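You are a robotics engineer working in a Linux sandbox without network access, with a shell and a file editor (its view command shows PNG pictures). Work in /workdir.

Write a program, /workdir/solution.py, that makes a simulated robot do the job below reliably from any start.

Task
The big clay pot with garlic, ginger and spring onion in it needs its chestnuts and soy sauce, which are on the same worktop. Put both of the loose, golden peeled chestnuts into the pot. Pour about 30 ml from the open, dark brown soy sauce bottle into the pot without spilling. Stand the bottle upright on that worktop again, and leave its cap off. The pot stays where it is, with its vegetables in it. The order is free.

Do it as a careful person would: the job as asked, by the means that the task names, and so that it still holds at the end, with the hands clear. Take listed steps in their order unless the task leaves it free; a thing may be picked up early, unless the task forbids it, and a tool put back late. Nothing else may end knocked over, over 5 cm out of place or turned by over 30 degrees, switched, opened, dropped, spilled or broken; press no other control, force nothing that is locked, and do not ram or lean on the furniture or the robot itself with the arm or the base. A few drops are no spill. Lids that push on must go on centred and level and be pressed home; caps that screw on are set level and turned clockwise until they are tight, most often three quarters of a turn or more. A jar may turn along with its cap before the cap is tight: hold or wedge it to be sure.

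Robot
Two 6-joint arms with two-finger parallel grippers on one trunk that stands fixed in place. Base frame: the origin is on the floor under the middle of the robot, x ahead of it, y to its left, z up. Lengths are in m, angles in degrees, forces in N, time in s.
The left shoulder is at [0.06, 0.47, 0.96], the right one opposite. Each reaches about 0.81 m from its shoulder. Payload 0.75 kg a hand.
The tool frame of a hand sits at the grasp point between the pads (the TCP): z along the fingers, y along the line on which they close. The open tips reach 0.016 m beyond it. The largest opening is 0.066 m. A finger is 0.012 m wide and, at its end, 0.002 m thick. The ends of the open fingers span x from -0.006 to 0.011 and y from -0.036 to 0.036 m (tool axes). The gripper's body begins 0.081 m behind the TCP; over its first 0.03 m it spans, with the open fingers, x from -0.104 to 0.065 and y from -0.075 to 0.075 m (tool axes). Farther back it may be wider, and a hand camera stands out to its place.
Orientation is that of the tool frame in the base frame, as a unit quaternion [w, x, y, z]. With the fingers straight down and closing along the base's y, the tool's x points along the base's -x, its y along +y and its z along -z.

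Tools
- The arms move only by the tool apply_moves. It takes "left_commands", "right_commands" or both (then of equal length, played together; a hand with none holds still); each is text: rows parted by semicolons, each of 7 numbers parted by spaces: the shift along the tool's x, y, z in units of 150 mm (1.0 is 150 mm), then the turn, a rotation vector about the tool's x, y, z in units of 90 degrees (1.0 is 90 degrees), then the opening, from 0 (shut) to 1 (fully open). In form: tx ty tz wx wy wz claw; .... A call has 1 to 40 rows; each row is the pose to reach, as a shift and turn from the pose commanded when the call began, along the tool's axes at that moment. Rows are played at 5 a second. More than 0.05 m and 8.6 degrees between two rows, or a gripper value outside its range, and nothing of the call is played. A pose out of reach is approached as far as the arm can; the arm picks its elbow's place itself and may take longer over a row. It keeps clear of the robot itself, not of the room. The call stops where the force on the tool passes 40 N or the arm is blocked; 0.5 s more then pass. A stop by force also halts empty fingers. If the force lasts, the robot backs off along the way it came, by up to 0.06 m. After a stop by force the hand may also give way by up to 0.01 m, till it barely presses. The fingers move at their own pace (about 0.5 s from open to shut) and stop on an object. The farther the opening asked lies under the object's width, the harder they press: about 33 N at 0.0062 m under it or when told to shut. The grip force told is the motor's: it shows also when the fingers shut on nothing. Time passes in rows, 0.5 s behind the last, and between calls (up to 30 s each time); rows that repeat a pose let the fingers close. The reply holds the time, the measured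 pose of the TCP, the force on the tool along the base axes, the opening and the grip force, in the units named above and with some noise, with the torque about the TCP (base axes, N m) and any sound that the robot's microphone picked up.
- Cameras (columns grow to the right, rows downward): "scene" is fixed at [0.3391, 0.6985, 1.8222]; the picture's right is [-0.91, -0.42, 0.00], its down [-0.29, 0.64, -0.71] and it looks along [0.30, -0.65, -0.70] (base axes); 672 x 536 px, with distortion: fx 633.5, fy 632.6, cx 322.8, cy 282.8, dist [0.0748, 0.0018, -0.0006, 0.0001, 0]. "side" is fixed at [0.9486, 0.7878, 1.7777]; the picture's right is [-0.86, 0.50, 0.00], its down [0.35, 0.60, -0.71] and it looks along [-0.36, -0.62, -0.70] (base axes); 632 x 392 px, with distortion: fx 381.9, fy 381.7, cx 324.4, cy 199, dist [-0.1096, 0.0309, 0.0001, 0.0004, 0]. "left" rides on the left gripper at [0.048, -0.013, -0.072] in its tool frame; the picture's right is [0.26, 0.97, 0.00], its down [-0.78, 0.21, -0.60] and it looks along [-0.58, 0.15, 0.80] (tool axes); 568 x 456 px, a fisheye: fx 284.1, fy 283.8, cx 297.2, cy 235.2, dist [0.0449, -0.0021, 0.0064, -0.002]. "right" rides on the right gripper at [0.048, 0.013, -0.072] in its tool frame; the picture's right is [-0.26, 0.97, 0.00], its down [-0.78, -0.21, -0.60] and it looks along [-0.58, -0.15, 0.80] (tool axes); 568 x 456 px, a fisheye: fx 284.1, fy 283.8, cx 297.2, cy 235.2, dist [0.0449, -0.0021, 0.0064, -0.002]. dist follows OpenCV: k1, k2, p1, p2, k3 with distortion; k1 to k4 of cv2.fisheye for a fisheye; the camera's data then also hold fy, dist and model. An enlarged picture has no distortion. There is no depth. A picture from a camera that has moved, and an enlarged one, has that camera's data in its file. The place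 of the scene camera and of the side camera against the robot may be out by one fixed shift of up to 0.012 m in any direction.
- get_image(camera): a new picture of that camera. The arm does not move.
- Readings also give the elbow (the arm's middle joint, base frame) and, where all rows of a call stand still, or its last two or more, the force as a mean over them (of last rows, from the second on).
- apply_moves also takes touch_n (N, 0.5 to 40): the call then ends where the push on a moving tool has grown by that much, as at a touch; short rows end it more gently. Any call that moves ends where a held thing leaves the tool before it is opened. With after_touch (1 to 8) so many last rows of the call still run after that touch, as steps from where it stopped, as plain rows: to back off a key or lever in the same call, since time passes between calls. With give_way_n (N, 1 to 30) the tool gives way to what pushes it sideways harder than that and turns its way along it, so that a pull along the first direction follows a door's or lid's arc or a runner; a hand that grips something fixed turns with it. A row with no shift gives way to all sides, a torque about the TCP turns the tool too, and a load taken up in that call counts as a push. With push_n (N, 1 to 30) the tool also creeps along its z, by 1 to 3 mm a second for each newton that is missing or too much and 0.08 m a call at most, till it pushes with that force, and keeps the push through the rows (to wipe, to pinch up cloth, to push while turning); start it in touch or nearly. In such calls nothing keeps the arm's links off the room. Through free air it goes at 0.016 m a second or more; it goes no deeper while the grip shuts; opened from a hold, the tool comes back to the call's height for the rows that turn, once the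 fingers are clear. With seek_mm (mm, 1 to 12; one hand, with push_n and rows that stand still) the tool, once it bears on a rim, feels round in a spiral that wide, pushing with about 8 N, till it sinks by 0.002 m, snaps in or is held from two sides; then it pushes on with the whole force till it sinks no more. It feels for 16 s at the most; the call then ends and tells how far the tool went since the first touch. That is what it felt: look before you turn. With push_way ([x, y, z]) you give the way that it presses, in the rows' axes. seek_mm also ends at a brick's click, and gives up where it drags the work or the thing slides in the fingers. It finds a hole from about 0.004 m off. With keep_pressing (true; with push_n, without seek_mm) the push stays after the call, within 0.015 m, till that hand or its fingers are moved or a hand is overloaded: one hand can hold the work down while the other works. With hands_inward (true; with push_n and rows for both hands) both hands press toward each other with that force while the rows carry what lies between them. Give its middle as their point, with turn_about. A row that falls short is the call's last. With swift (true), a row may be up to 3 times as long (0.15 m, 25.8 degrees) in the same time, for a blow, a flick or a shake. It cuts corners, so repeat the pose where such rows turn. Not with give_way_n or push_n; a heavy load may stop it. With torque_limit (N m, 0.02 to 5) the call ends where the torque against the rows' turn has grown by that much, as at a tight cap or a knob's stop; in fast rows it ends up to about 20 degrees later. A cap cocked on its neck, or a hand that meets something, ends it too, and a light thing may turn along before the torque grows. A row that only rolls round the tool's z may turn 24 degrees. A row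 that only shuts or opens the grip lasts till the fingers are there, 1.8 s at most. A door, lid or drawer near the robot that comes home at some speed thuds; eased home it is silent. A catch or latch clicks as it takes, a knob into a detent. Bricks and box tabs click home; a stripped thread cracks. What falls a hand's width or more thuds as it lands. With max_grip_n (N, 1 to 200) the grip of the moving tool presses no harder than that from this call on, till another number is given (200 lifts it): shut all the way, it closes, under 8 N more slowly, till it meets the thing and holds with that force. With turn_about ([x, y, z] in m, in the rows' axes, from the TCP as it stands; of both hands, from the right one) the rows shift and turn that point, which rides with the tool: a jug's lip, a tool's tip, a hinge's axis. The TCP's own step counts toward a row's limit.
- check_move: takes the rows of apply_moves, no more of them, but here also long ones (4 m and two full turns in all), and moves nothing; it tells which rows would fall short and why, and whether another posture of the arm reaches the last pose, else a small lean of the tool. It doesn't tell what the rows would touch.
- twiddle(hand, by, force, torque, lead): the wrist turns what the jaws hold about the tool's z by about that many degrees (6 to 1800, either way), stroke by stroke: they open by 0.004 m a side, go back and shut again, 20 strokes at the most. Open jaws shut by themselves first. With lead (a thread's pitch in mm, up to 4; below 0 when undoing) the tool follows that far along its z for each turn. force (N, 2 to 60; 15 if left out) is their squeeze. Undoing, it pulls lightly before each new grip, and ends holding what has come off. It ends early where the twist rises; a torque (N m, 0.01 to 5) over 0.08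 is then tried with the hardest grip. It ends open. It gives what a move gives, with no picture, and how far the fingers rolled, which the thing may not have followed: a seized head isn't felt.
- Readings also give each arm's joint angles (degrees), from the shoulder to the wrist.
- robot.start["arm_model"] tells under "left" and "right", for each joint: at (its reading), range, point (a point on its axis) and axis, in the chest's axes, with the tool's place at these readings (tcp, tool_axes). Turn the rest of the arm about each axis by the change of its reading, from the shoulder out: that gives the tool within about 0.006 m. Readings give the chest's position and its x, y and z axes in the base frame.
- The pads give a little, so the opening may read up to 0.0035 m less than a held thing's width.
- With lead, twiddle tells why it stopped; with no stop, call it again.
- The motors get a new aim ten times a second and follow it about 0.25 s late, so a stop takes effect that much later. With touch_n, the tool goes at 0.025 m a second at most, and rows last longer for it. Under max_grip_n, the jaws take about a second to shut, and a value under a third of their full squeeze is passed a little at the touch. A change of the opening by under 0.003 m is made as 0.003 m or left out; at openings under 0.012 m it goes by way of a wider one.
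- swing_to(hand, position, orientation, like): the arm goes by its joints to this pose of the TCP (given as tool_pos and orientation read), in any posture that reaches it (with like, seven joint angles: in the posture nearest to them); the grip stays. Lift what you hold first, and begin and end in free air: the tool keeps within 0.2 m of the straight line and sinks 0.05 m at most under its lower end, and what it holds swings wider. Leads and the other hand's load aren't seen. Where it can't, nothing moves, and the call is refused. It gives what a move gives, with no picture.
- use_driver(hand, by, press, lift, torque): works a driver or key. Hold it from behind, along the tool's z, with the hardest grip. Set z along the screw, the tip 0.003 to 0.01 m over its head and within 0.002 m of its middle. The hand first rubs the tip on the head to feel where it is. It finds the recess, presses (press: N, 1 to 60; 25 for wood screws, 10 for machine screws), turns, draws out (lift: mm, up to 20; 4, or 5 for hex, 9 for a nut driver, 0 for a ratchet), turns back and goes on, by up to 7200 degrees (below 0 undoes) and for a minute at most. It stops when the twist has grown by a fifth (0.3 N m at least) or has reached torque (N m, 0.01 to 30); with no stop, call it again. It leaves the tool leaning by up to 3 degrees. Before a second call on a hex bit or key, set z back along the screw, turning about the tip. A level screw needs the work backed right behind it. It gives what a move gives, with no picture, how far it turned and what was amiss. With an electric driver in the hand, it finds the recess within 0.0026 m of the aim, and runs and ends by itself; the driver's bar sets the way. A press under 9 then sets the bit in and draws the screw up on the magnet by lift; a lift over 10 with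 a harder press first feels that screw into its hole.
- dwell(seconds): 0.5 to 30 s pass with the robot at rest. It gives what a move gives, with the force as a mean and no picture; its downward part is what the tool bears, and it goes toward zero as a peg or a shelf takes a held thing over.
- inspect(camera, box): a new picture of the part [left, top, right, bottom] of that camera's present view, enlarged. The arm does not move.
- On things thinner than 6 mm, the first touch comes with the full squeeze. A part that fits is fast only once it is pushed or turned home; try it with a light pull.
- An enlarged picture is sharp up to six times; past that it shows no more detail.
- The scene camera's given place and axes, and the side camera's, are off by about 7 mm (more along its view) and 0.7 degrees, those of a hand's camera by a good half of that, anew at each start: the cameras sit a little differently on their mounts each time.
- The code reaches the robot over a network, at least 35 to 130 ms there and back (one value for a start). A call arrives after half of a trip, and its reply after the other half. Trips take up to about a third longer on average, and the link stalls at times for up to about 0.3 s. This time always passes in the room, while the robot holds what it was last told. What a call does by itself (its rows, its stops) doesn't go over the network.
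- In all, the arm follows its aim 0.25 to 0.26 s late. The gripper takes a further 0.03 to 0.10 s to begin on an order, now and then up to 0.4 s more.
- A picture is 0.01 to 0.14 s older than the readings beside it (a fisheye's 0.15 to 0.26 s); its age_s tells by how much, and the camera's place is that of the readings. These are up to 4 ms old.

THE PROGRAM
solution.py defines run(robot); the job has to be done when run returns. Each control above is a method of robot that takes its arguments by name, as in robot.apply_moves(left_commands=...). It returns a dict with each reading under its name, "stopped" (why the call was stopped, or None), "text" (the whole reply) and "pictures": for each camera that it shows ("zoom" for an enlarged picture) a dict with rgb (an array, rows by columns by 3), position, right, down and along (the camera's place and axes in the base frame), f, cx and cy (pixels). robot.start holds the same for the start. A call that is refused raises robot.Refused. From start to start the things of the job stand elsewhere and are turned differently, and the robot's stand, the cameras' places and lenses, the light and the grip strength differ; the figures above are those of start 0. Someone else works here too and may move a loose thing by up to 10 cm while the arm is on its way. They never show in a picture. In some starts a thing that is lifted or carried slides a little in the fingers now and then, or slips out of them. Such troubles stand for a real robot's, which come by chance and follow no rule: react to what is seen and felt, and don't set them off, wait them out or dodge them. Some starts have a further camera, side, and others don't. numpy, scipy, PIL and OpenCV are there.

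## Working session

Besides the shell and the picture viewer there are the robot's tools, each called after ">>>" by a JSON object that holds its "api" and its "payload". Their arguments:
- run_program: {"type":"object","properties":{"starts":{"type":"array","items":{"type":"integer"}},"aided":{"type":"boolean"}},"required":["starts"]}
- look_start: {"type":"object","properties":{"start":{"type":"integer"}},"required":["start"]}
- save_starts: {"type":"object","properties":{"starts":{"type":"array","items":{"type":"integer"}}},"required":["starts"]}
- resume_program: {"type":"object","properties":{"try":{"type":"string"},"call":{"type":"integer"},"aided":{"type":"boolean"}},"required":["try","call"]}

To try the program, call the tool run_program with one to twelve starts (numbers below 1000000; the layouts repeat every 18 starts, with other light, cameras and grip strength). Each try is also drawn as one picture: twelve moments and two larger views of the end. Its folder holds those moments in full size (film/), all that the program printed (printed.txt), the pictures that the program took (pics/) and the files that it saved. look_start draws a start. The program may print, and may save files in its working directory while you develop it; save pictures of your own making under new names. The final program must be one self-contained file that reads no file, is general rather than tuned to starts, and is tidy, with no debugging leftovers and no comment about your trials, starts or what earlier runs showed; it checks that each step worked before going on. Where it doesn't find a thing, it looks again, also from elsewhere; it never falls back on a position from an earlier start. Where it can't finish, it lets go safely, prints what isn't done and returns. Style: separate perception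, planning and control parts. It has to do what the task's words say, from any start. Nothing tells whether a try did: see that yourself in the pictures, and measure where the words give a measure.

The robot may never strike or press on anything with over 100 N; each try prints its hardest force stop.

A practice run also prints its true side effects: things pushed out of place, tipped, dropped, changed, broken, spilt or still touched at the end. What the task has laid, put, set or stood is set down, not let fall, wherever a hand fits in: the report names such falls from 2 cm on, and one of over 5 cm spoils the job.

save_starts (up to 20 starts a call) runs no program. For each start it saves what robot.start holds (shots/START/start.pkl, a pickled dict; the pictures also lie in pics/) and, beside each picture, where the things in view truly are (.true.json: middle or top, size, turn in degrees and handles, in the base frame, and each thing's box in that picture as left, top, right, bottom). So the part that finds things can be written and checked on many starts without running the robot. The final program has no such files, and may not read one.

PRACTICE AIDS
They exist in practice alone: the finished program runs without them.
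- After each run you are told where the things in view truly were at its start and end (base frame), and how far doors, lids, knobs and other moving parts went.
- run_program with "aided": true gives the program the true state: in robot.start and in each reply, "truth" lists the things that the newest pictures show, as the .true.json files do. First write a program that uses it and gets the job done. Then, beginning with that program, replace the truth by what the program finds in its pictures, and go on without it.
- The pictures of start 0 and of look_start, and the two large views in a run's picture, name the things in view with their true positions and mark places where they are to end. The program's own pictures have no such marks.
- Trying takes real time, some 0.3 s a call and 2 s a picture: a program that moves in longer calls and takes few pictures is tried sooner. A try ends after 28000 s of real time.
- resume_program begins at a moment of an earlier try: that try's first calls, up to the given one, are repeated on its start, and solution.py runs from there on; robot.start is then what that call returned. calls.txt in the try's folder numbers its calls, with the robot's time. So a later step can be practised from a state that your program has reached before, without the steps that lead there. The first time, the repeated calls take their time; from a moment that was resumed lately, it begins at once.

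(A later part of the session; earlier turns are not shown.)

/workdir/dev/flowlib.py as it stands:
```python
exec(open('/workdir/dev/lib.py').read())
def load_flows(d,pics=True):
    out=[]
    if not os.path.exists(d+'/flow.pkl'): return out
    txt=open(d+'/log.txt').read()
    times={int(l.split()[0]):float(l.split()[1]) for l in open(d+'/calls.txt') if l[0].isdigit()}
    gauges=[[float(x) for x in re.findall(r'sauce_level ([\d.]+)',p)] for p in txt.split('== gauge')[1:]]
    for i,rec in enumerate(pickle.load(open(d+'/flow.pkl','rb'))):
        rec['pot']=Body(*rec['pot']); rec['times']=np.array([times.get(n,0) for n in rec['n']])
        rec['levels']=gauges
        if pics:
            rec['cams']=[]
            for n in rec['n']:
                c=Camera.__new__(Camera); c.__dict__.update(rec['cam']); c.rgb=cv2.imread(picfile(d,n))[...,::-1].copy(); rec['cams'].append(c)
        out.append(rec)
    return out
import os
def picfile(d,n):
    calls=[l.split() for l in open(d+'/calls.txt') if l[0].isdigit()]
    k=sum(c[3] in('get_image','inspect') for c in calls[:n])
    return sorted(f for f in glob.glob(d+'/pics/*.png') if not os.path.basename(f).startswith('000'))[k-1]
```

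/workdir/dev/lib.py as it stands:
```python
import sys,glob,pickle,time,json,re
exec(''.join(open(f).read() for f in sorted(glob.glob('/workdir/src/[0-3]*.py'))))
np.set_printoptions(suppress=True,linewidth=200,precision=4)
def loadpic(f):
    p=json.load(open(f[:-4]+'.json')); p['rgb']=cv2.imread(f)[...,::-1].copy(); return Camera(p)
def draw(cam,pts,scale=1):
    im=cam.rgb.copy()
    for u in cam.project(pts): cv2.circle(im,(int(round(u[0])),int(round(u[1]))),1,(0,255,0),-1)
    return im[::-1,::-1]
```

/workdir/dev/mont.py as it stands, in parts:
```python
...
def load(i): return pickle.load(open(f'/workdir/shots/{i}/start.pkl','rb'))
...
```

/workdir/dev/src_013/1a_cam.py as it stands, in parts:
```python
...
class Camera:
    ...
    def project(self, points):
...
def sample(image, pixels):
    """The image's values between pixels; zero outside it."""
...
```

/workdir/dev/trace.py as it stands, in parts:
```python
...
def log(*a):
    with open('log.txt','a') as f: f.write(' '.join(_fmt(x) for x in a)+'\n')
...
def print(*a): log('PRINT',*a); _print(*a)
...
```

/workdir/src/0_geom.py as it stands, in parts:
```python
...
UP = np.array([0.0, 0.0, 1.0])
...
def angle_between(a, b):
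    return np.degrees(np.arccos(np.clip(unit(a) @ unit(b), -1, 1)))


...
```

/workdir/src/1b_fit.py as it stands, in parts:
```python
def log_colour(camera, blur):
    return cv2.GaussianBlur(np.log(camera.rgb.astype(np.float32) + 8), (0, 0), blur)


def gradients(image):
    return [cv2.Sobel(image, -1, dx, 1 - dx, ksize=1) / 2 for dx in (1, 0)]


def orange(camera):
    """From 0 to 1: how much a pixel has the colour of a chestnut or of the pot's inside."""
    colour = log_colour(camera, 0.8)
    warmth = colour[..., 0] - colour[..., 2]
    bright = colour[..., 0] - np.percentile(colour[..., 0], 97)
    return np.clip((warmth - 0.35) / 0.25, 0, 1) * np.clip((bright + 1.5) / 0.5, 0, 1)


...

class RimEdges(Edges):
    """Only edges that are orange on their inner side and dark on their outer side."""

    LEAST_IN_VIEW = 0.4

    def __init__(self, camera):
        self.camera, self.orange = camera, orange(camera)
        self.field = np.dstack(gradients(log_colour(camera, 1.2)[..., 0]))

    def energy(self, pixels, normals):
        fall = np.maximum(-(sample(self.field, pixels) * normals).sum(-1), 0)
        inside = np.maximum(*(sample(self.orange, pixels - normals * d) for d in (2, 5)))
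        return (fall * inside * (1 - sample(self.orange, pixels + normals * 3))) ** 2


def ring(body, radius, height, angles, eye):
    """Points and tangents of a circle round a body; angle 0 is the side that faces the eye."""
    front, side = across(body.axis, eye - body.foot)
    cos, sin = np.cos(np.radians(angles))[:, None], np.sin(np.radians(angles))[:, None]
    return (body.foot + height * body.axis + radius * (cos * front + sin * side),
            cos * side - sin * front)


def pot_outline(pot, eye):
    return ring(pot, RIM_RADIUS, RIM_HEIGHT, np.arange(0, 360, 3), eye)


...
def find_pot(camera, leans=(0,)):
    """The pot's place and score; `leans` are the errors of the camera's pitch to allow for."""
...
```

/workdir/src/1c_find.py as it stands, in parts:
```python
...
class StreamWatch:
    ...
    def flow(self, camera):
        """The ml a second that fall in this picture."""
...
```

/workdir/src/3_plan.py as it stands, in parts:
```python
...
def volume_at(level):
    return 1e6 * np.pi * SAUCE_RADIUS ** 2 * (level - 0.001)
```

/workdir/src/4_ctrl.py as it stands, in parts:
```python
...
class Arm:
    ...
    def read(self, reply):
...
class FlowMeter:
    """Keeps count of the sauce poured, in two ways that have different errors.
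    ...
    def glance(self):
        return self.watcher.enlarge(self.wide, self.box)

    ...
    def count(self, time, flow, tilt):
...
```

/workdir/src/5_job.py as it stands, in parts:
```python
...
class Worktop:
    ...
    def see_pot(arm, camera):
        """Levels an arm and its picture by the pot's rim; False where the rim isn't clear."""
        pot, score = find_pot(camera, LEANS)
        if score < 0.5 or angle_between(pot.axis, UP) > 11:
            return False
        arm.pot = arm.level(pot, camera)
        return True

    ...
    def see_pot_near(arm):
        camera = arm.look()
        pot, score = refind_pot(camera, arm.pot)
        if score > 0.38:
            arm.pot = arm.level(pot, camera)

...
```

View /workdir/dev/v.png

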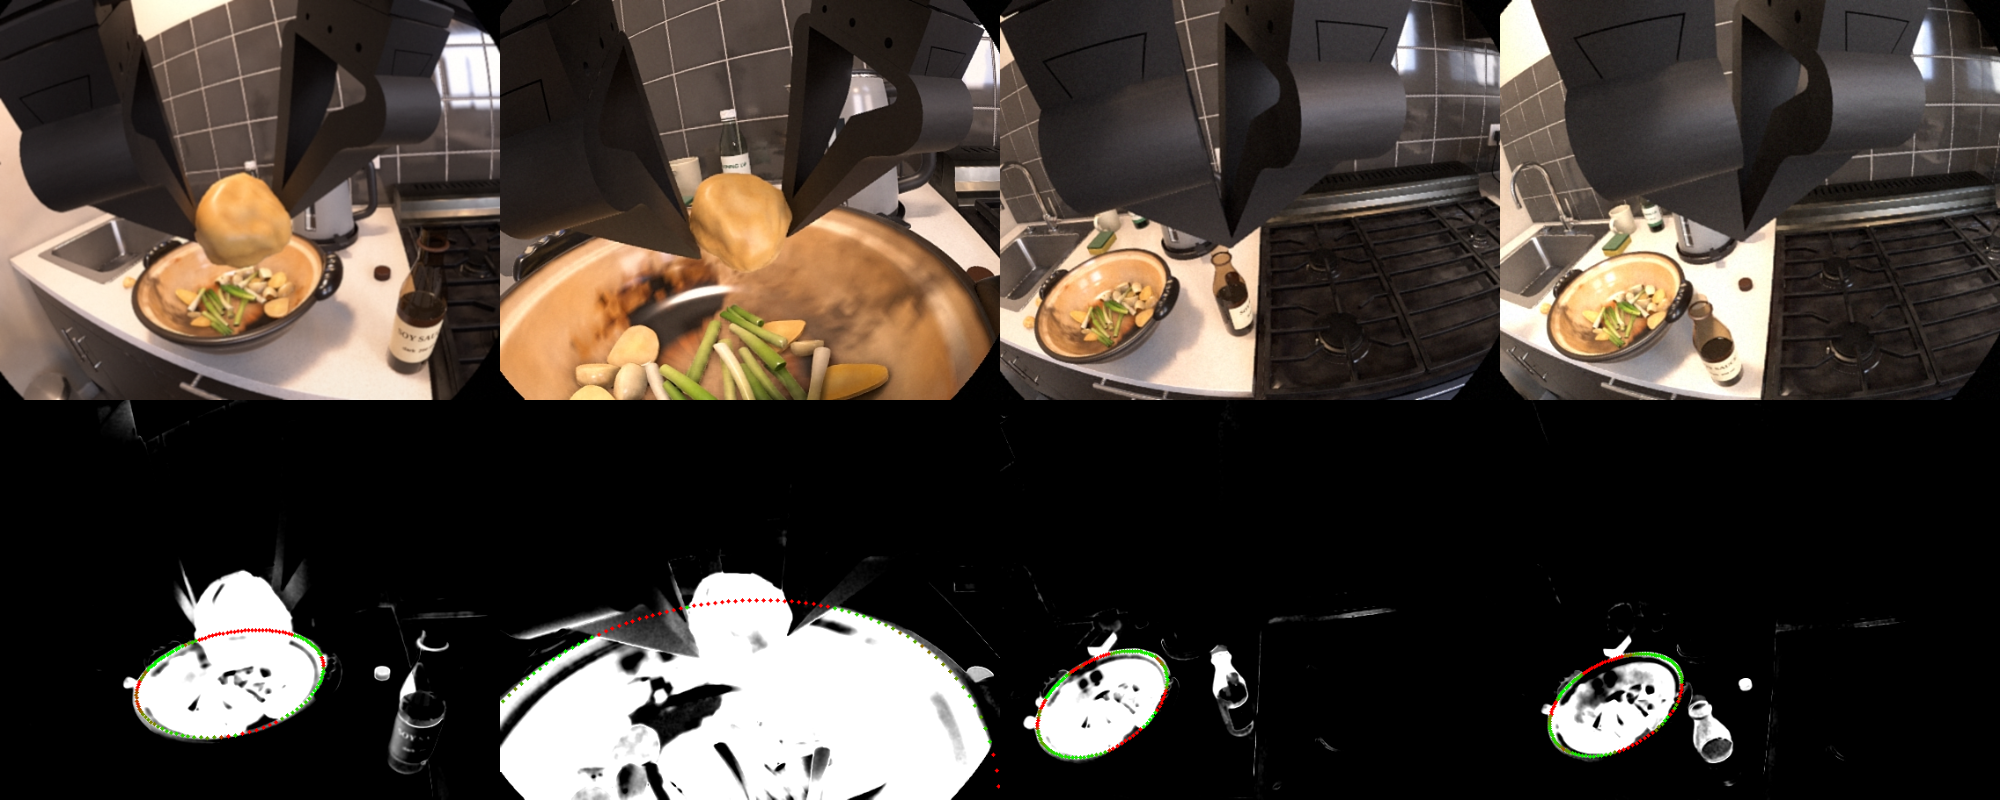

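```bash
cd /workdir && cat > dev/t37.py <<'E'
exec(open('/workdir/dev/flowlib.py').read())
from multiprocessing import Pool
cv2.setNumThreads(1)
Old=RimEdges
class New(Edges):
    LEAST_IN_VIEW = 0.4
    def __init__(self, camera):
        self.camera, self.orange = camera, orange(camera)
        self.red = log_colour(camera, 1.2)[..., 0]
        self.field = np.dstack(gradients(self.red))
    def energy(self, pixels, normals):
        fall = np.maximum(-(sample(self.field, pixels) * normals).sum(-1), 0)
        inside = np.max([sample(self.orange, pixels - normals * d) for d in (2, 5, 9)], 0)
        darker = sample(self.red, pixels - normals * 3) - sample(self.red, pixels + normals * 3)
        outside = np.maximum(1 - sample(self.orange, pixels + normals * 3), darker / 0.3 - 1)
        return (fall * inside * np.minimum(outside, 1)) ** 2
def one(it):
    global RimEdges
    d,n,re_,s=it; cam=loadpic(picfile(d,n)); out=[]
    for RimEdges in (Old,New): out.append(find_pot(cam,(-6,-3,0,3,6)))
    # a picture with the pot painted out
    px=cam.project(ring(out[0][0],.16,.095,np.arange(0,360,5),cam.position)[0]); im=cam.rgb.copy(); cv2.fillPoly(im,[px.astype(np.int32)],(60,60,60)); cam.rgb=im
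    no=[]
    for RimEdges in (Old,New): no.append(find_pot(cam,(-6,-3,0,3,6))[1])
    return d[5:],n,re_,out[0][1],out[1][1],np.linalg.norm(out[0][0].foot-out[1][0].foot)*1000,angle_between(out[0][0].axis,out[1][0].axis),*no
items=pickle.load(open('dev/rims.pkl','rb')); items=[it for i,it in enumerate(items) if (it[3]<.62 and ('1004' not in it[0] or it[1]<52)) or i%5==0]
R=Pool(2).map(one,items)
for r in R:
    if r[3]<.6 or r[5]>3 or r[8]>.2: print(r[:3],np.round(r[3:],2))
A=np.array([r[3:] for r in R]); print(len(R),np.percentile(A,[0,5,50,95,100],axis=0).round(2))
E
time python3 dev/t37.py
```

```text
('014_start110', 4, False) [0.82 0.85 5.75 1.25 0.04 0.05]
('014_start110', 44, True) [0.45 0.51 5.64 0.67 0.28 0.3 ]
('014_start110', 90, False) [0.71 0.82 1.76 0.11 0.29 0.3 ]
('014_start110', 93, True) [ 0.44  0.46 57.67 12.16  0.26  0.25]
('014_start111', 4, False) [0.77 0.87 4.51 0.27 0.07 0.07]
('014_start111', 23, False) [0.62 0.71 4.63 2.1  0.15 0.12]
('014_start111', 25, False) [0.6  0.76 1.31 0.25 0.34 0.37]
('014_start111', 28, True) [0.38 0.47 0.92 0.59 0.29 0.28]
('014_start111', 49, False) [0.58 0.74 1.22 0.09 0.26 0.29]
('014_start111', 52, True) [ 0.46  0.47 24.24  4.66  0.31  0.35]
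('014_start111', 61, False) [0.6  0.72 6.55 1.8  0.07 0.09]
('014_start111', 63, False) [0.61 0.71 5.98 1.81 0.07 0.1 ]
('014_start111', 65, False) [0.65 0.86 3.21 0.16 0.2  0.23]
('014_start111', 158, False) [0.61 0.68 6.78 1.5  0.06 0.07]
('014_start111', 160, False) [0.58 0.82 4.1  0.22 0.17 0.2 ]
('014_start111', 167, False) [0.6  0.69 5.98 1.9  0.05 0.06]
('014_start111', 169, False) [0.59 0.81 4.34 0.39 0.18 0.2 ]
('014_start111', 176, False) [0.59 0.71 6.07 1.55 0.05 0.06]
('014_start111', 178, False) [0.6  0.83 4.55 0.33 0.18 0.19]
('014_start111', 191, False) [ 0.6   0.74 10.28  0.72  0.04  0.07]
('014_start111', 193, False) [0.58 0.82 3.93 0.23 0.16 0.2 ]
('014_start111', 200, False) [0.61 0.75 9.27 0.31 0.06 0.08]
('014_start111', 202, False) [0.58 0.83 4.18 0.21 0.15 0.17]
('014_start111', 209, False) [0.6  0.68 6.32 1.8  0.06 0.07]
('014_start111', 211, False) [0.6  0.84 4.37 0.29 0.15 0.18]
('014_start122', 4, False) [0.91 0.93 0.6  0.23 0.4  0.42]
('014_start122', 38, False) [0.55 0.72 5.7  0.74 0.32 0.36]
('014_start122', 41, True) [0.32 0.42 0.67 0.23 0.36 0.39]
('014_start122', 93, False) [0.56 0.73 5.52 0.71 0.27 0.31]
('014_start122', 96, True) [0.33 0.42 1.89 0.64 0.47 0.54]
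('014_start122', 108, False) [0.68 0.81 6.43 0.73 0.23 0.24]
('014_start122', 245, False) [0.82 0.94 1.29 0.09 0.2  0.21]
('014_start122', 362, True) [0.89 0.91 0.56 0.1  0.32 0.32]
('014_start124', 27, True) [ 0.58  0.61 19.06  2.01  0.17  0.36]
('014_start124', 51, True) [0.62 0.63 2.79 0.61 0.35 0.42]
('015_start109', 4, False) [0.71 0.79 3.72 0.24 0.09 0.1 ]
('015_start111', 4, False) [0.61 0.7  5.64 2.04 0.07 0.09]
('015_start111', 6, False) [0.6  0.85 4.42 0.23 0.23 0.24]
('015_start114', 4, False) [0.62 0.7  6.41 0.19 0.21 0.21]
('015_start114', 6, False) [0.68 0.83 4.77 0.51 0.11 0.15]
('015_start117', 4, False) [0.55 0.71 6.06 0.04 0.1  0.13]
('015_start118', 4, False) [0.62 0.72 4.34 1.26 0.07 0.07]
('015_start120', 4, False) [0.57 0.68 5.35 1.72 0.04 0.04]
('015_start120', 6, False) [0.6  0.79 6.33 0.88 0.14 0.15]
('016_start111', 4, False) [0.6  0.69 5.6  1.9  0.06 0.09]
('016_start111', 6, False) [0.6  0.84 4.43 0.27 0.23 0.24]
('017_start114', 6, False) [0.67 0.82 4.32 0.43 0.1  0.11]
('017_start117', 4, False) [0.55 0.73 6.63 1.85 0.1  0.12]
('017_start120', 4, False) [0.58 0.69 5.42 2.02 0.04 0.04]
('017_start120', 6, False) [0.61 0.8  6.65 0.89 0.14 0.14]
('017_start120', 16, True) [0.84 0.86 1.46 0.05 0.32 0.33]
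('018_start111', 4, False) [0.61 0.71 5.56 2.09 0.08 0.09]
('018_start111', 6, False) [0.62 0.84 4.38 0.33 0.22 0.23]
('018_start114', 6, False) [0.67 0.82 4.78 0.51 0.11 0.14]
('018_start114', 55, False) [0.8  0.92 2.2  0.22 0.33 0.34]
('018_start117', 4, False) [0.58 0.73 5.49 0.15 0.1  0.13]
('018_start117', 16, True) [0.83 0.86 1.77 0.05 0.34 0.35]
('019_start126', 4, False) [0.83 0.9  4.7  1.36 0.07 0.07]
('019_start126', 48, True) [ 0.51  0.59 13.91  2.53  0.3   0.29]
('019_start126', 95, False) [0.71 0.84 2.88 0.21 0.19 0.25]
('019_start126', 98, True) [0.48 0.53 2.58 0.58 0.44 0.45]
('019_start126', 112, False) [0.73 0.84 3.28 0.23 0.12 0.12]
('019_start127', 4, False) [0.87 0.91 3.44 0.28 0.02 0.02]
('019_start127', 27, True) [0.42 0.46 0.74 0.36 0.21 0.23]
('019_start127', 53, False) [0.64 0.72 2.14 0.14 0.36 0.46]
('019_start127', 56, True) [0.42 0.46 1.31 0.23 0.23 0.24]
('019_start128', 44, False) [0.57 0.74 2.81 0.1  0.36 0.32]
('019_start128', 47, True) [0.33 0.35 4.36 1.79 0.29 0.32]
('019_start128', 92, True) [0.42 0.52 1.35 0.43 0.22 0.27]
('019_start128', 98, False) [0.81 0.86 3.17 0.85 0.   0.  ]
('019_start128', 100, False) [0.61 0.7  7.9  0.7  0.07 0.1 ]
('019_start128', 114, True) [0.8  0.86 2.95 0.12 0.27 0.27]
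('019_start133', 22, False) [0.54 0.68 9.11 1.86 0.04 0.05]
('019_start133', 24, False) [0.65 0.79 1.47 0.11 0.26 0.28]
('019_start133', 58, False) [0.88 0.93 3.45 0.02 0.22 0.23]
('019_start133', 60, False) [0.58 0.7  8.36 2.18 0.06 0.05]
('019_start133', 62, False) [0.6  0.72 5.56 1.64 0.05 0.05]
('019_start133', 64, False) [0.6  0.8  6.26 0.79 0.11 0.12]
('019_start133', 74, True) [0.82 0.86 1.2  0.04 0.33 0.33]
('020_start133', 4, False) [0.59 0.72 6.44 1.76 0.07 0.06]
('020_start133', 6, False) [0.59 0.8  7.09 0.95 0.19 0.11]
('020_start151', 4, False) [0.59 0.67 2.89 1.03 0.05 0.05]
('020_start151', 6, False) [0.7  0.79 3.51 0.48 0.2  0.21]
('020_start169', 14, False) [0.77 0.87 2.41 0.29 0.34 0.34]
('020_start187', 4, False) [0.62 0.67 3.09 0.49 0.06 0.06]
('020_start187', 16, True) [0.81 0.93 1.44 0.14 0.39 0.4 ]
('021_start133', 4, False) [0.59 0.7  7.07 1.92 0.05 0.06]
('021_start133', 6, False) [0.58 0.8  6.99 0.93 0.19 0.2 ]
('021_start151', 4, False) [0.6  0.68 3.2  1.12 0.05 0.05]
('021_start187', 4, False) [0.62 0.66 3.12 0.24 0.06 0.06]
('021_start187', 14, False) [0.83 0.93 1.51 0.14 0.33 0.34]
('022_start117', 4, False) [0.57 0.71 6.6  0.28 0.1  0.12]
('022_start123', 4, False) [0.74 0.83 3.16 0.29 0.06 0.07]
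('022_start126', 6, False) [0.73 0.85 3.13 0.23 0.08 0.09]
('022_start127', 14, False) [0.79 0.89 1.68 0.19 0.46 0.46]
('022_start133', 4, False) [0.59 0.7  7.2  1.8  0.05 0.06]
('022_start133', 6, False) [0.6  0.8  6.63 0.86 0.09 0.11]
('022_start151', 4, False) [0.59 0.68 3.62 1.29 0.05 0.05]
('022_start151', 6, False) [0.69 0.8  3.45 0.52 0.1  0.2 ]
('023_start117', 4, False) [0.56 0.71 6.31 0.15 0.1  0.12]
('023_start133', 4, False) [0.6  0.71 6.34 1.81 0.04 0.05]
('023_start133', 6, False) [0.59 0.8  7.02 0.94 0.19 0.21]
('024_start117', 4, False) [0.58 0.73 6.37 1.74 0.1  0.13]
('024_start117', 6, False) [0.62 0.84 5.66 0.54 0.12 0.17]
('024_start126', 16, True) [0.83 0.95 1.16 0.1  0.29 0.29]
('024_start133', 4, False) [0.6  0.69 5.8  1.81 0.05 0.05]
('025_start1001', 54, False) [0.7  0.8  2.22 0.21 0.25 0.25]
('025_start1001', 57, True) [0.59 0.62 2.52 0.35 0.25 0.3 ]
('025_start1001', 70, False) [0.76 0.88 3.22 0.23 0.11 0.11]
('025_start1002', 23, False) [0.57 0.66 2.36 0.42 0.4  0.42]
('025_start1002', 25, False) [0.62 0.76 0.96 0.07 0.36 0.37]
('025_start1002', 28, True) [ 0.62  0.65 13.23  2.7   0.48  0.5 ]
('025_start1002', 55, True) [0.57 0.64 4.74 0.98 0.29 0.32]
('025_start1002', 63, False) [0.87 0.93 1.07 0.25 0.23 0.27]
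('025_start1002', 79, True) [0.8  0.87 0.94 0.15 0.37 0.37]
('025_start1003', 41, True) [ 0.4   0.45 10.81  2.17  0.26  0.25]
('025_start1003', 47, False) [0.82 0.86 3.54 0.48 0.17 0.17]
('025_start1003', 86, True) [0.42 0.47 1.65 1.29 0.3  0.3 ]
('025_start1003', 97, False) [0.81 0.85 3.85 0.05 0.06 0.14]
('025_start1004', 20, False) [0.63 0.73 7.79 0.32 0.1  0.08]
('025_start1004', 39, False) [0.45 0.68 8.   1.05 0.32 0.34]
('025_start1004', 41, False) [0.48 0.63 6.27 0.65 0.34 0.37]
('025_start1004', 43, False) [ 0.43  0.74 12.62  2.27  0.19  0.21]
('025_start1004', 45, False) [0.47 0.7  7.04 0.8  0.34 0.35]
('025_start1004', 47, False) [0.48 0.62 6.1  0.56 0.34 0.37]
('025_start1004', 49, False) [ 0.42  0.73 12.1   2.18  0.2   0.22]
('025_start1004', 51, False) [0.48 0.69 6.73 0.76 0.33 0.35]
('025_start1004', 57, False) [0.48 0.69 7.72 0.95 0.34 0.35]
('025_start1004', 67, False) [ 0.43  0.74 12.44  2.18  0.21  0.21]
('025_start1004', 77, False) [0.47 0.62 7.37 0.76 0.34 0.38]
('025_start1004', 87, False) [0.49 0.7  7.21 0.84 0.35 0.36]
('025_start1004', 97, False) [ 0.44  0.75 11.3   1.79  0.2   0.22]
145 [[ 0.32  0.35  0.56  0.02  0.    0.  ]
 [ 0.42  0.47  0.99  0.05  0.04  0.05]
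 [ 0.6   0.75  4.36  0.49  0.17  0.19]
 [ 0.83  0.93 11.94  2.18  0.37  0.41]
 [ 0.91  0.95 57.67 12.16  0.48  0.54]]
real	4m45.431s
user	9m3.927s
sys	0m10.692s
```

```bash
cd /workdir && cat > dev/t38.py <<'E'
src=open('dev/t37.py').read(); exec(src[:src.index('def one')])
ims=[]
for d,n in (('015_start111',4),('019_start133',60),('025_start1004',43),('019_start126',4)):
    cam=loadpic(picfile('runs/'+d,n)); fits=[]
    for RimEdges in (Old,New): fits.append(find_pot(cam,(-6,-3,0,3,6))[0])
    P=[cam.project(pot_outline(f,cam.position)[0]) for f in fits]; lo=np.maximum(P[0].min(0)-12,0).astype(int); hi=(P[0].max(0)+12).astype(int)
    k=900/(hi-lo)[0]; im=cv2.resize(cam.rgb[lo[1]:hi[1],lo[0]:hi[0]],None,fx=k,fy=k,interpolation=cv2.INTER_CUBIC)
    for p,c in zip(P,((255,0,0),(0,255,0))):
        for u in p: cv2.circle(im,tuple(((u-lo+.5)*k).astype(int)),2,c,-1)
    ims.append(cv2.resize(im[::-1,::-1],(900,600))); print(fits)
cv2.imwrite('dev/v.png',np.vstack([np.hstack(ims[:2]),np.hstack(ims[2:])])[...,::-1])
E
python3 dev/t38.py
```

```text
[Body(foot=array([0.6583, 0.0322, 0.8903]), axis=array([ 0.0076, -0.0096,  0.9999])), Body(foot=array([0.661 , 0.0358, 0.8869]), axis=array([0.0331, 0.0153, 0.9993]))]
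[Body(foot=array([ 0.6085, -0.0095,  0.8811]), axis=array([0.0385, 0.0577, 0.9976])), Body(foot=array([ 0.6122, -0.0049,  0.8751]), axis=array([0.0237, 0.0226, 0.9995]))]
[Body(foot=array([ 0.6284, -0.0309,  0.9182]), axis=array([-0.0126,  0.0366,  0.9993])), Body(foot=array([ 0.6358, -0.0238,  0.9109]), axis=array([-0.0501,  0.0239,  0.9985]))]
[Body(foot=array([ 0.6086, -0.0656,  0.8923]), axis=array([ 0.0136, -0.026 ,  0.9996])), Body(foot=array([ 0.6101, -0.0686,  0.889 ]), axis=array([ 0.0097, -0.0026,  0.9999]))]
```

View /workdir/dev/v.png

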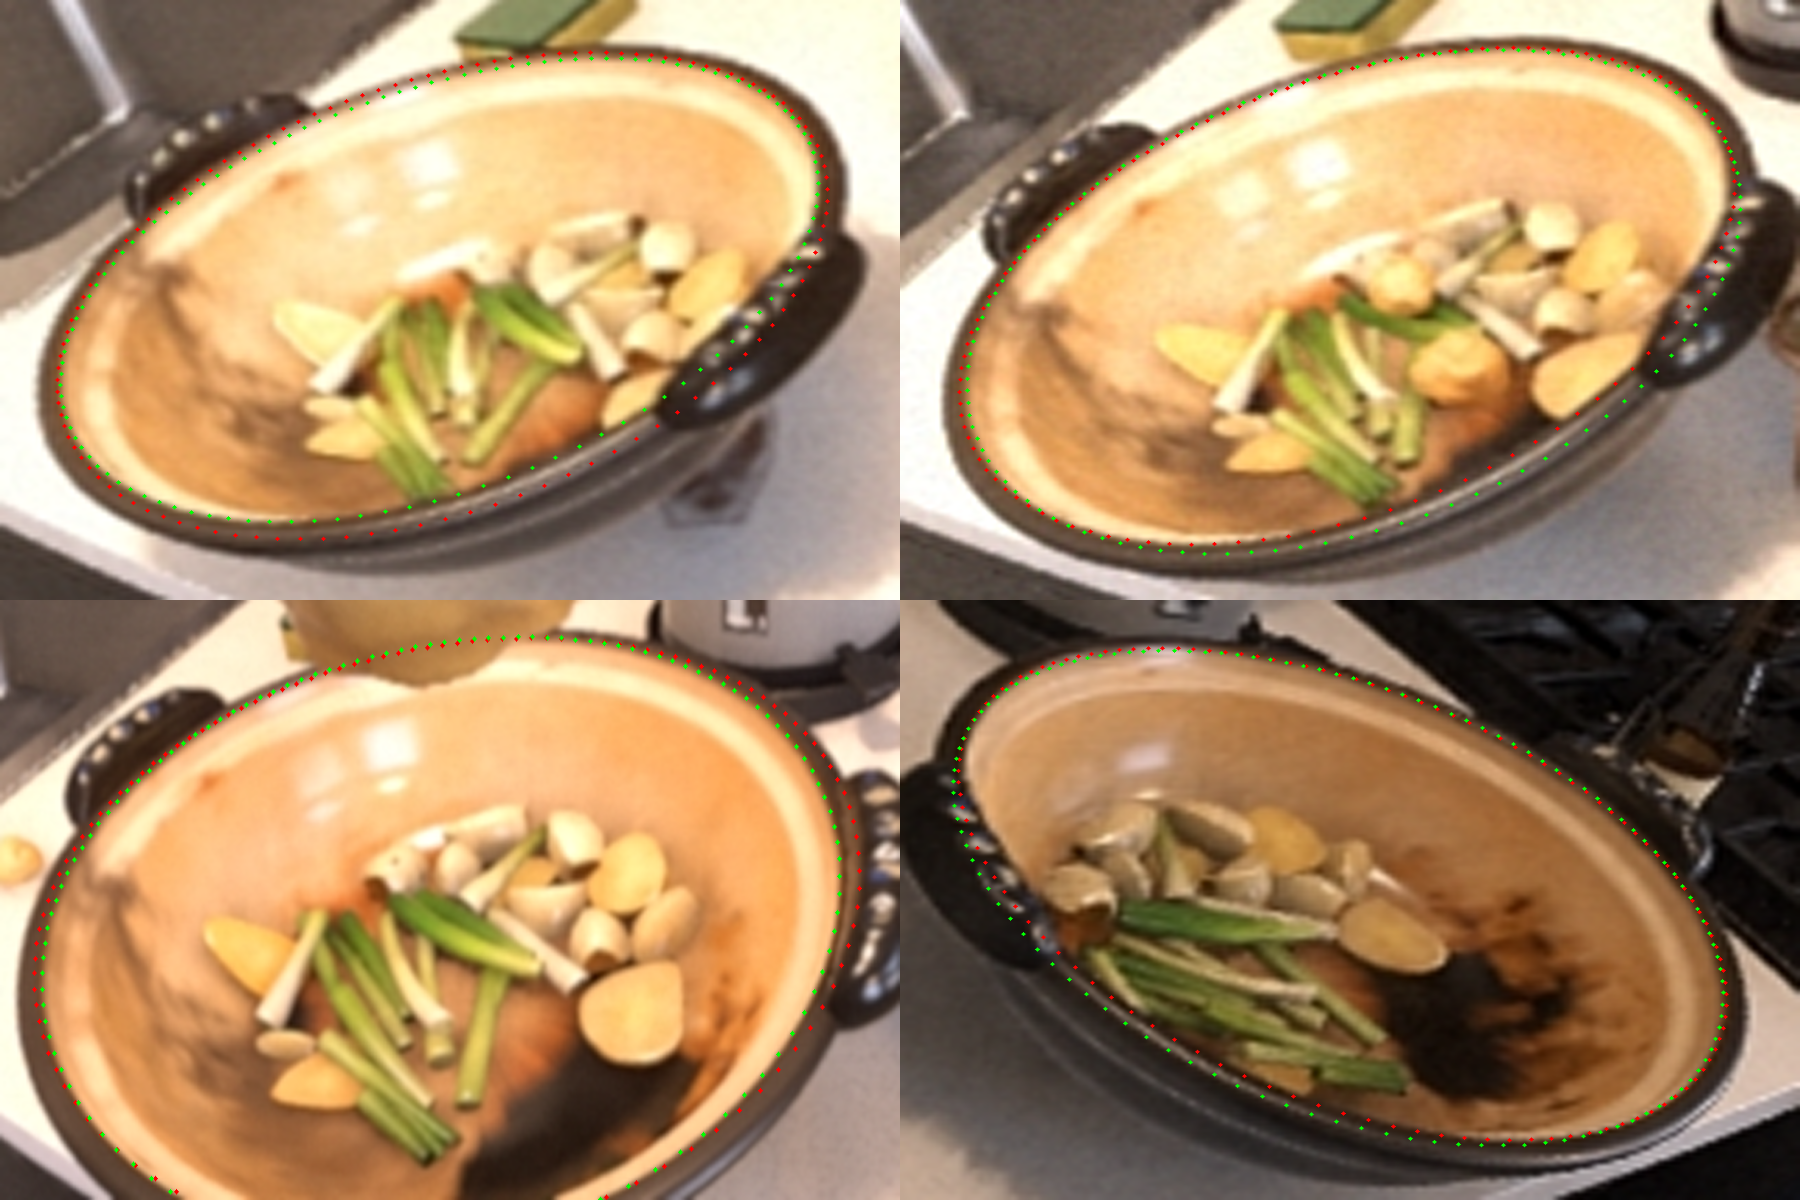

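```bash
cd /workdir && python3 - <<'E'
s=open('dev/t37.py').read()
i=s.index('class New'); j=s.index('def one')
s=s[:i]+'''class New(Edges):
    LEAST_IN_VIEW = 0.4
    def __init__(self, camera):
        self.camera, self.orange = camera, orange(camera)
        self.red = log_colour(camera, 1.2)[..., 0]
        self.field = np.dstack(gradients(self.red))
    def energy(self, pixels, normals):
        fall = np.maximum(-(sample(self.field, pixels) * normals).sum(-1), 0)
        inside = np.max([sample(self.orange, pixels - normals * d) for d in (2, 5, 9)], 0)
        light = np.minimum(*(sample(self.red, pixels - normals * d) for d in (2, 4)))
        step = light - sample(self.red, pixels + normals * 3)
        return (fall * inside * np.clip((step - 0.15) / 0.3, 0, 1)) ** 2
'''+s[j:]
s=s.replace("items=[it for i,it in enumerate(items) if (it[3]<.62 and ('1004' not in it[0] or it[1]<52)) or i%5==0]","items=[it for i,it in enumerate(items) if (it[3]<.56 and ('1004' not in it[0] or it[1]<46)) or i%12==0]").replace("if r[3]<.6 or r[5]>3 or r[8]>.2","if r[4]<.66 or r[5]>6 or r[8]>.3")
open('dev/t37.py','w').write(s)
E
python3 dev/t38.py; python3 dev/t37.py
```

```text
[Body(foot=array([0.6583, 0.0322, 0.8903]), axis=array([ 0.0076, -0.0096,  0.9999])), Body(foot=array([0.6616, 0.0368, 0.885 ]), axis=array([0.0322, 0.0064, 0.9995]))]
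[Body(foot=array([ 0.6085, -0.0095,  0.8811]), axis=array([0.0385, 0.0577, 0.9976])), Body(foot=array([ 0.6115, -0.0064,  0.8758]), axis=array([0.0346, 0.0696, 0.997 ]))]
[Body(foot=array([ 0.6284, -0.0309,  0.9182]), axis=array([-0.0126,  0.0366,  0.9993])), Body(foot=array([ 0.6356, -0.024 ,  0.9106]), axis=array([-0.048 ,  0.0257,  0.9985]))]
[Body(foot=array([ 0.6086, -0.0656,  0.8923]), axis=array([ 0.0136, -0.026 ,  0.9996])), Body(foot=array([ 0.6105, -0.0691,  0.889 ]), axis=array([ 0.0053, -0.0042,  1.    ]))]
('014_start110', 4, False) [0.82 0.81 6.36 1.53 0.04 0.05]
('014_start110', 44, True) [0.45 0.51 5.27 0.75 0.28 0.26]
('014_start110', 93, True) [0.44 0.56 1.96 0.38 0.26 0.2 ]
('014_start111', 28, True) [0.38 0.46 0.79 0.56 0.29 0.28]
('014_start111', 52, True) [ 0.46  0.44 24.5   4.66  0.31  0.3 ]
('014_start111', 63, False) [0.61 0.69 6.11 2.05 0.07 0.08]
('014_start111', 200, False) [0.61 0.68 6.65 1.87 0.06 0.1 ]
('014_start122', 38, False) [0.55 0.68 5.51 0.65 0.32 0.36]
('014_start122', 41, True) [0.32 0.43 1.08 0.34 0.36 0.33]
('014_start122', 96, True) [0.33 0.4  9.66 1.81 0.47 0.54]
('014_start122', 362, True) [0.89 0.89 0.55 0.15 0.32 0.31]
('015_start114', 4, False) [0.62 0.7  6.04 0.73 0.21 0.21]
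('018_start111', 4, False) [0.61 0.7  8.79 0.67 0.08 0.08]
('019_start126', 48, True) [0.51 0.6  5.02 1.17 0.3  0.3 ]
('019_start126', 55, False) [0.81 0.84 6.24 1.36 0.08 0.08]
('019_start126', 98, True) [0.48 0.57 1.88 0.51 0.44 0.34]
('019_start127', 27, True) [0.42 0.45 0.47 0.3  0.21 0.17]
('019_start127', 56, True) [0.42 0.45 1.35 0.13 0.23 0.25]
('019_start128', 47, True) [0.33 0.41 4.14 1.55 0.29 0.26]
('019_start128', 92, True) [0.42 0.54 1.41 0.49 0.22 0.24]
('019_start133', 22, False) [0.54 0.66 6.54 1.42 0.04 0.04]
('019_start133', 62, False) [0.6  0.73 6.41 0.84 0.05 0.05]
('021_start133', 4, False) [0.59 0.73 6.59 0.67 0.05 0.06]
('025_start1003', 41, True) [0.4  0.45 8.1  2.12 0.26 0.24]
('025_start1003', 86, True) [0.42 0.49 9.84 2.17 0.3  0.29]
('025_start1004', 39, False) [0.45 0.64 7.92 0.95 0.32 0.35]
('025_start1004', 41, False) [0.48 0.59 6.22 0.6  0.34 0.37]
('025_start1004', 43, False) [ 0.43  0.73 12.51  2.12  0.19  0.21]
('025_start1004', 45, False) [0.47 0.65 6.97 0.76 0.34 0.37]
('025_start1004', 53, False) [0.47 0.59 7.01 0.75 0.33 0.38]
('025_start1004', 77, False) [0.47 0.59 7.57 0.79 0.34 0.38]
('025_start1004', 108, False) [0.56 0.68 6.56 0.43 0.19 0.23]
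54 [[ 0.32  0.4   0.47  0.01  0.04  0.04]
 [ 0.36  0.44  0.97  0.09  0.05  0.05]
 [ 0.58  0.7   5.15  0.66  0.19  0.19]
 [ 0.83  0.86  9.72  2.12  0.35  0.37]
 [ 0.89  0.89 24.5   4.66  0.47  0.54]]
```

View /workdir/dev/v.png

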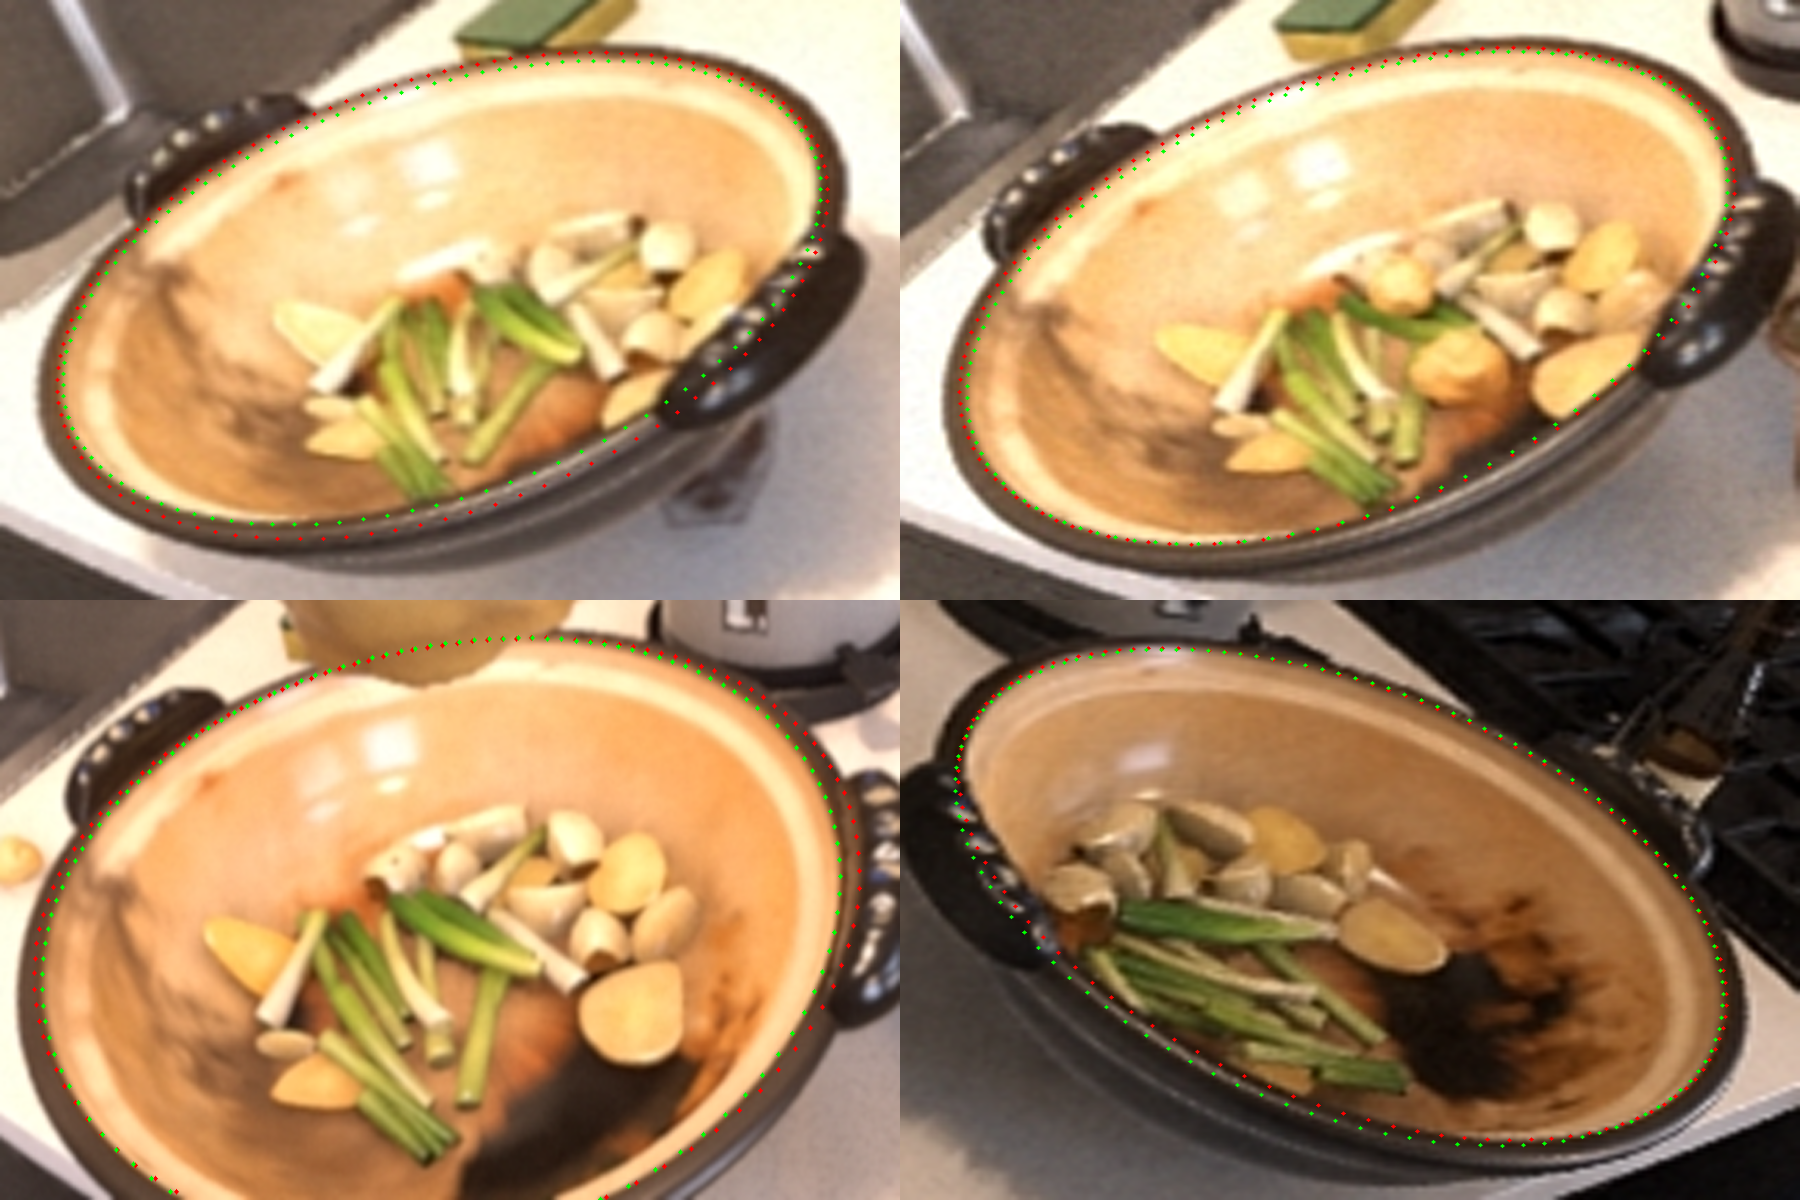

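```bash
cd /workdir && python3 - <<'E'
p='src/1b_fit.py'; s=open(p).read()
i=s.index('class RimEdges'); j=s.index('def ring(')
s=s[:i]+'''class RimEdges(Edges):
    """Only edges that are light and orange on their inner side and dark on their outer side."""

    LEAST_IN_VIEW = 0.4

    def __init__(self, camera):
        self.camera, self.orange = camera, orange(camera)
        self.red = log_colour(camera, 1.2)[..., 0]
        self.field = np.dstack(gradients(self.red))

    def energy(self, pixels, normals):
        fall = np.maximum(-(sample(self.field, pixels) * normals).sum(-1), 0)
        inside = np.max([sample(self.orange, pixels - normals * d) for d in (2, 5, 9)], 0)
        light = np.min([sample(self.red, pixels - normals * d) for d in (2, 4)], 0)
        step = light - sample(self.red, pixels + normals * 3)
        return (fall * inside * np.clip((step - 0.15) / 0.3, 0, 1)) ** 2


'''+s[j:]
open(p,'w').write(s)
p='src/5_job.py'; s=open(p).read()
s=s.replace('''        if score < 0.5 or angle_between(pot.axis, UP) > 11:
''','''        expected = arm.pot and np.linalg.norm(pot.foot - arm.pot.foot) < 0.04
        if score < (0.4 if expected else 0.5) or angle_between(pot.axis, UP) > 11:
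''')
s=s.replace("        if score > 0.38:\n","        if score > 0.33 and np.linalg.norm(pot.foot - arm.pot.foot) < 0.04:\n")
open(p,'w').write(s)
E
./mk.sh dev/trace.py; cat > dev/t39.py <<'E'
# replays recorded pours through the built FlowMeter
exec(open('/workdir/dev/flowlib.py').read()); exec(open('/workdir/src/4_ctrl.py').read())
for d in sorted(sum([glob.glob('runs/'+a+'*') for a in sys.argv[1:]],[])):
  txt=open(d+'/log.txt').read(); mt,mT=np.array([(float(t),float(T)) for t,T in re.findall(r' #\d+ t([\d.]+) r .* T([\d.]+)',txt)]).T
  r=load_flows(d)[0]; L=[np.median(l) for l in r['levels'] if l]
  class Wt:
    pot=r['pot']; it=iter(r['cams'])
    def look(s): pass
    def enlarge(s,*a): return next(s.it)
  m=FlowMeter(Wt(),r['spot']); t0=time.process_time()
  for t in r['times'][1:]: m.count(t,m.stream.flow(m.glance()),mT[np.searchsorted(mt,t)-1])
  print(d,'gauged %.1f seen %.1f model %.1f'%(volume_at(L[0])-volume_at(L[1]),m.seen,m.drained[m.brim]),'ms/frame %.0f'%((time.process_time()-t0)*1000/len(m.times)))
E
python3 dev/t39.py 025 019; cat dev/s.py
```

```text
runs/019_start126 gauged 24.2 seen 24.4 model 25.9 ms/frame 8
runs/019_start127 gauged 35.4 seen 34.5 model 31.7 ms/frame 9
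runs/019_start128 gauged 23.6 seen 24.9 model 24.3 ms/frame 9
runs/019_start133 gauged 24.4 seen 25.0 model 23.5 ms/frame 8
runs/025_start1001 gauged 28.7 seen 29.0 model 23.1 ms/frame 9
runs/025_start1002 gauged 38.1 seen 33.3 model 35.2 ms/frame 9
runs/025_start1003 gauged 40.3 seen 33.0 model 39.0 ms/frame 8
runs/025_start1004 gauged 31.2 seen 34.2 model 30.7 ms/frame 9
# s.py RUN... : one summary per try
exec(open('/workdir/dev/flowlib.py').read())
for d in sorted(sum([glob.glob('/workdir/runs/'+a+'*') for a in sys.argv[1:]],[])):
    if not os.path.exists(d+'/log.txt'): continue
    txt=open(d+'/log.txt').read(); print(d[14:],' '.join(m[1] for m in re.finditer(r'== (pick|hand_over|lay_down|let_go|gauge|grasp|pour|park)',txt)))
    for p in txt.split('== gauge')[1:]:
        lv=re.findall(r'sauce_level (\S+)',p); out='   gauge '+'/'.join('%.1f'%volume_at(float(x)) if x!='None' else x for x in lv)
        good=[float(x) for x in lv if x!='None']; e=tilt_keeping(volume_at(good[-1])) if good else 0
        b=re.findall(r'T([\d.]+) *\n(?:   TEXT.*\n)?\s+burst ([\d.]+) max ([\d.]+) n(\d+) poured ([\d.]+) veg z ?([\d.]*)',p); k=next((i for i,x in enumerate(b) if float(x[1])>0.1),len(b))
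        if b: out+=' | '+' '.join("%.1f:%s(n%s m%s)"%(float(x[0])-e,x[1],x[3],x[2]) for x in b[max(k-1,0):])+' drymax %.2f'%max([float(x[2]) for x in b[:k]]+[0])+' vegz %s'%max(x[5] for x in b)
        print(out)
    for l in re.findall(r'(?:PRINT|TEXT) .*',txt): print('   ',l[:170])
```

```bash
cd /workdir && python3 - <<'E'
s=open('dev/s.py').read()
s=s.replace(r"\s+burst ([\d.]+)",r"\s+(?:seen \S+ model \S+ )?burst ([\d.]+)").replace("        print(out)","        if b: out+=' '+(re.findall(r'seen \\S+ model \\S+',p) or [''])[-1]\n        print(out)").replace('''"%.1f:%s(n%s m%s)"%(float(x[0])-e,x[1],x[3],x[2])''','''"%.1f:%s"%(float(x[0])-e,x[1])''').replace("+' vegz %s'%max(x[5] for x in b)","")
open('dev/s.py','w').write(s)
E
python3 dev/s.py 025_start1001
```

```text
025_start1001 pick lay_down pick lay_down gauge grasp pour gauge park
   gauge 188.8/188.8 | 0.2:0.0 0.9:1.0 1.4:3.3 2.0:6.0 2.0:7.7 2.5:20.3 3.3:30.1 drymax 0.00 
   gauge 160.2/160.2
    PRINT about 29 ml of sauce poured
    PRINT Done.
```

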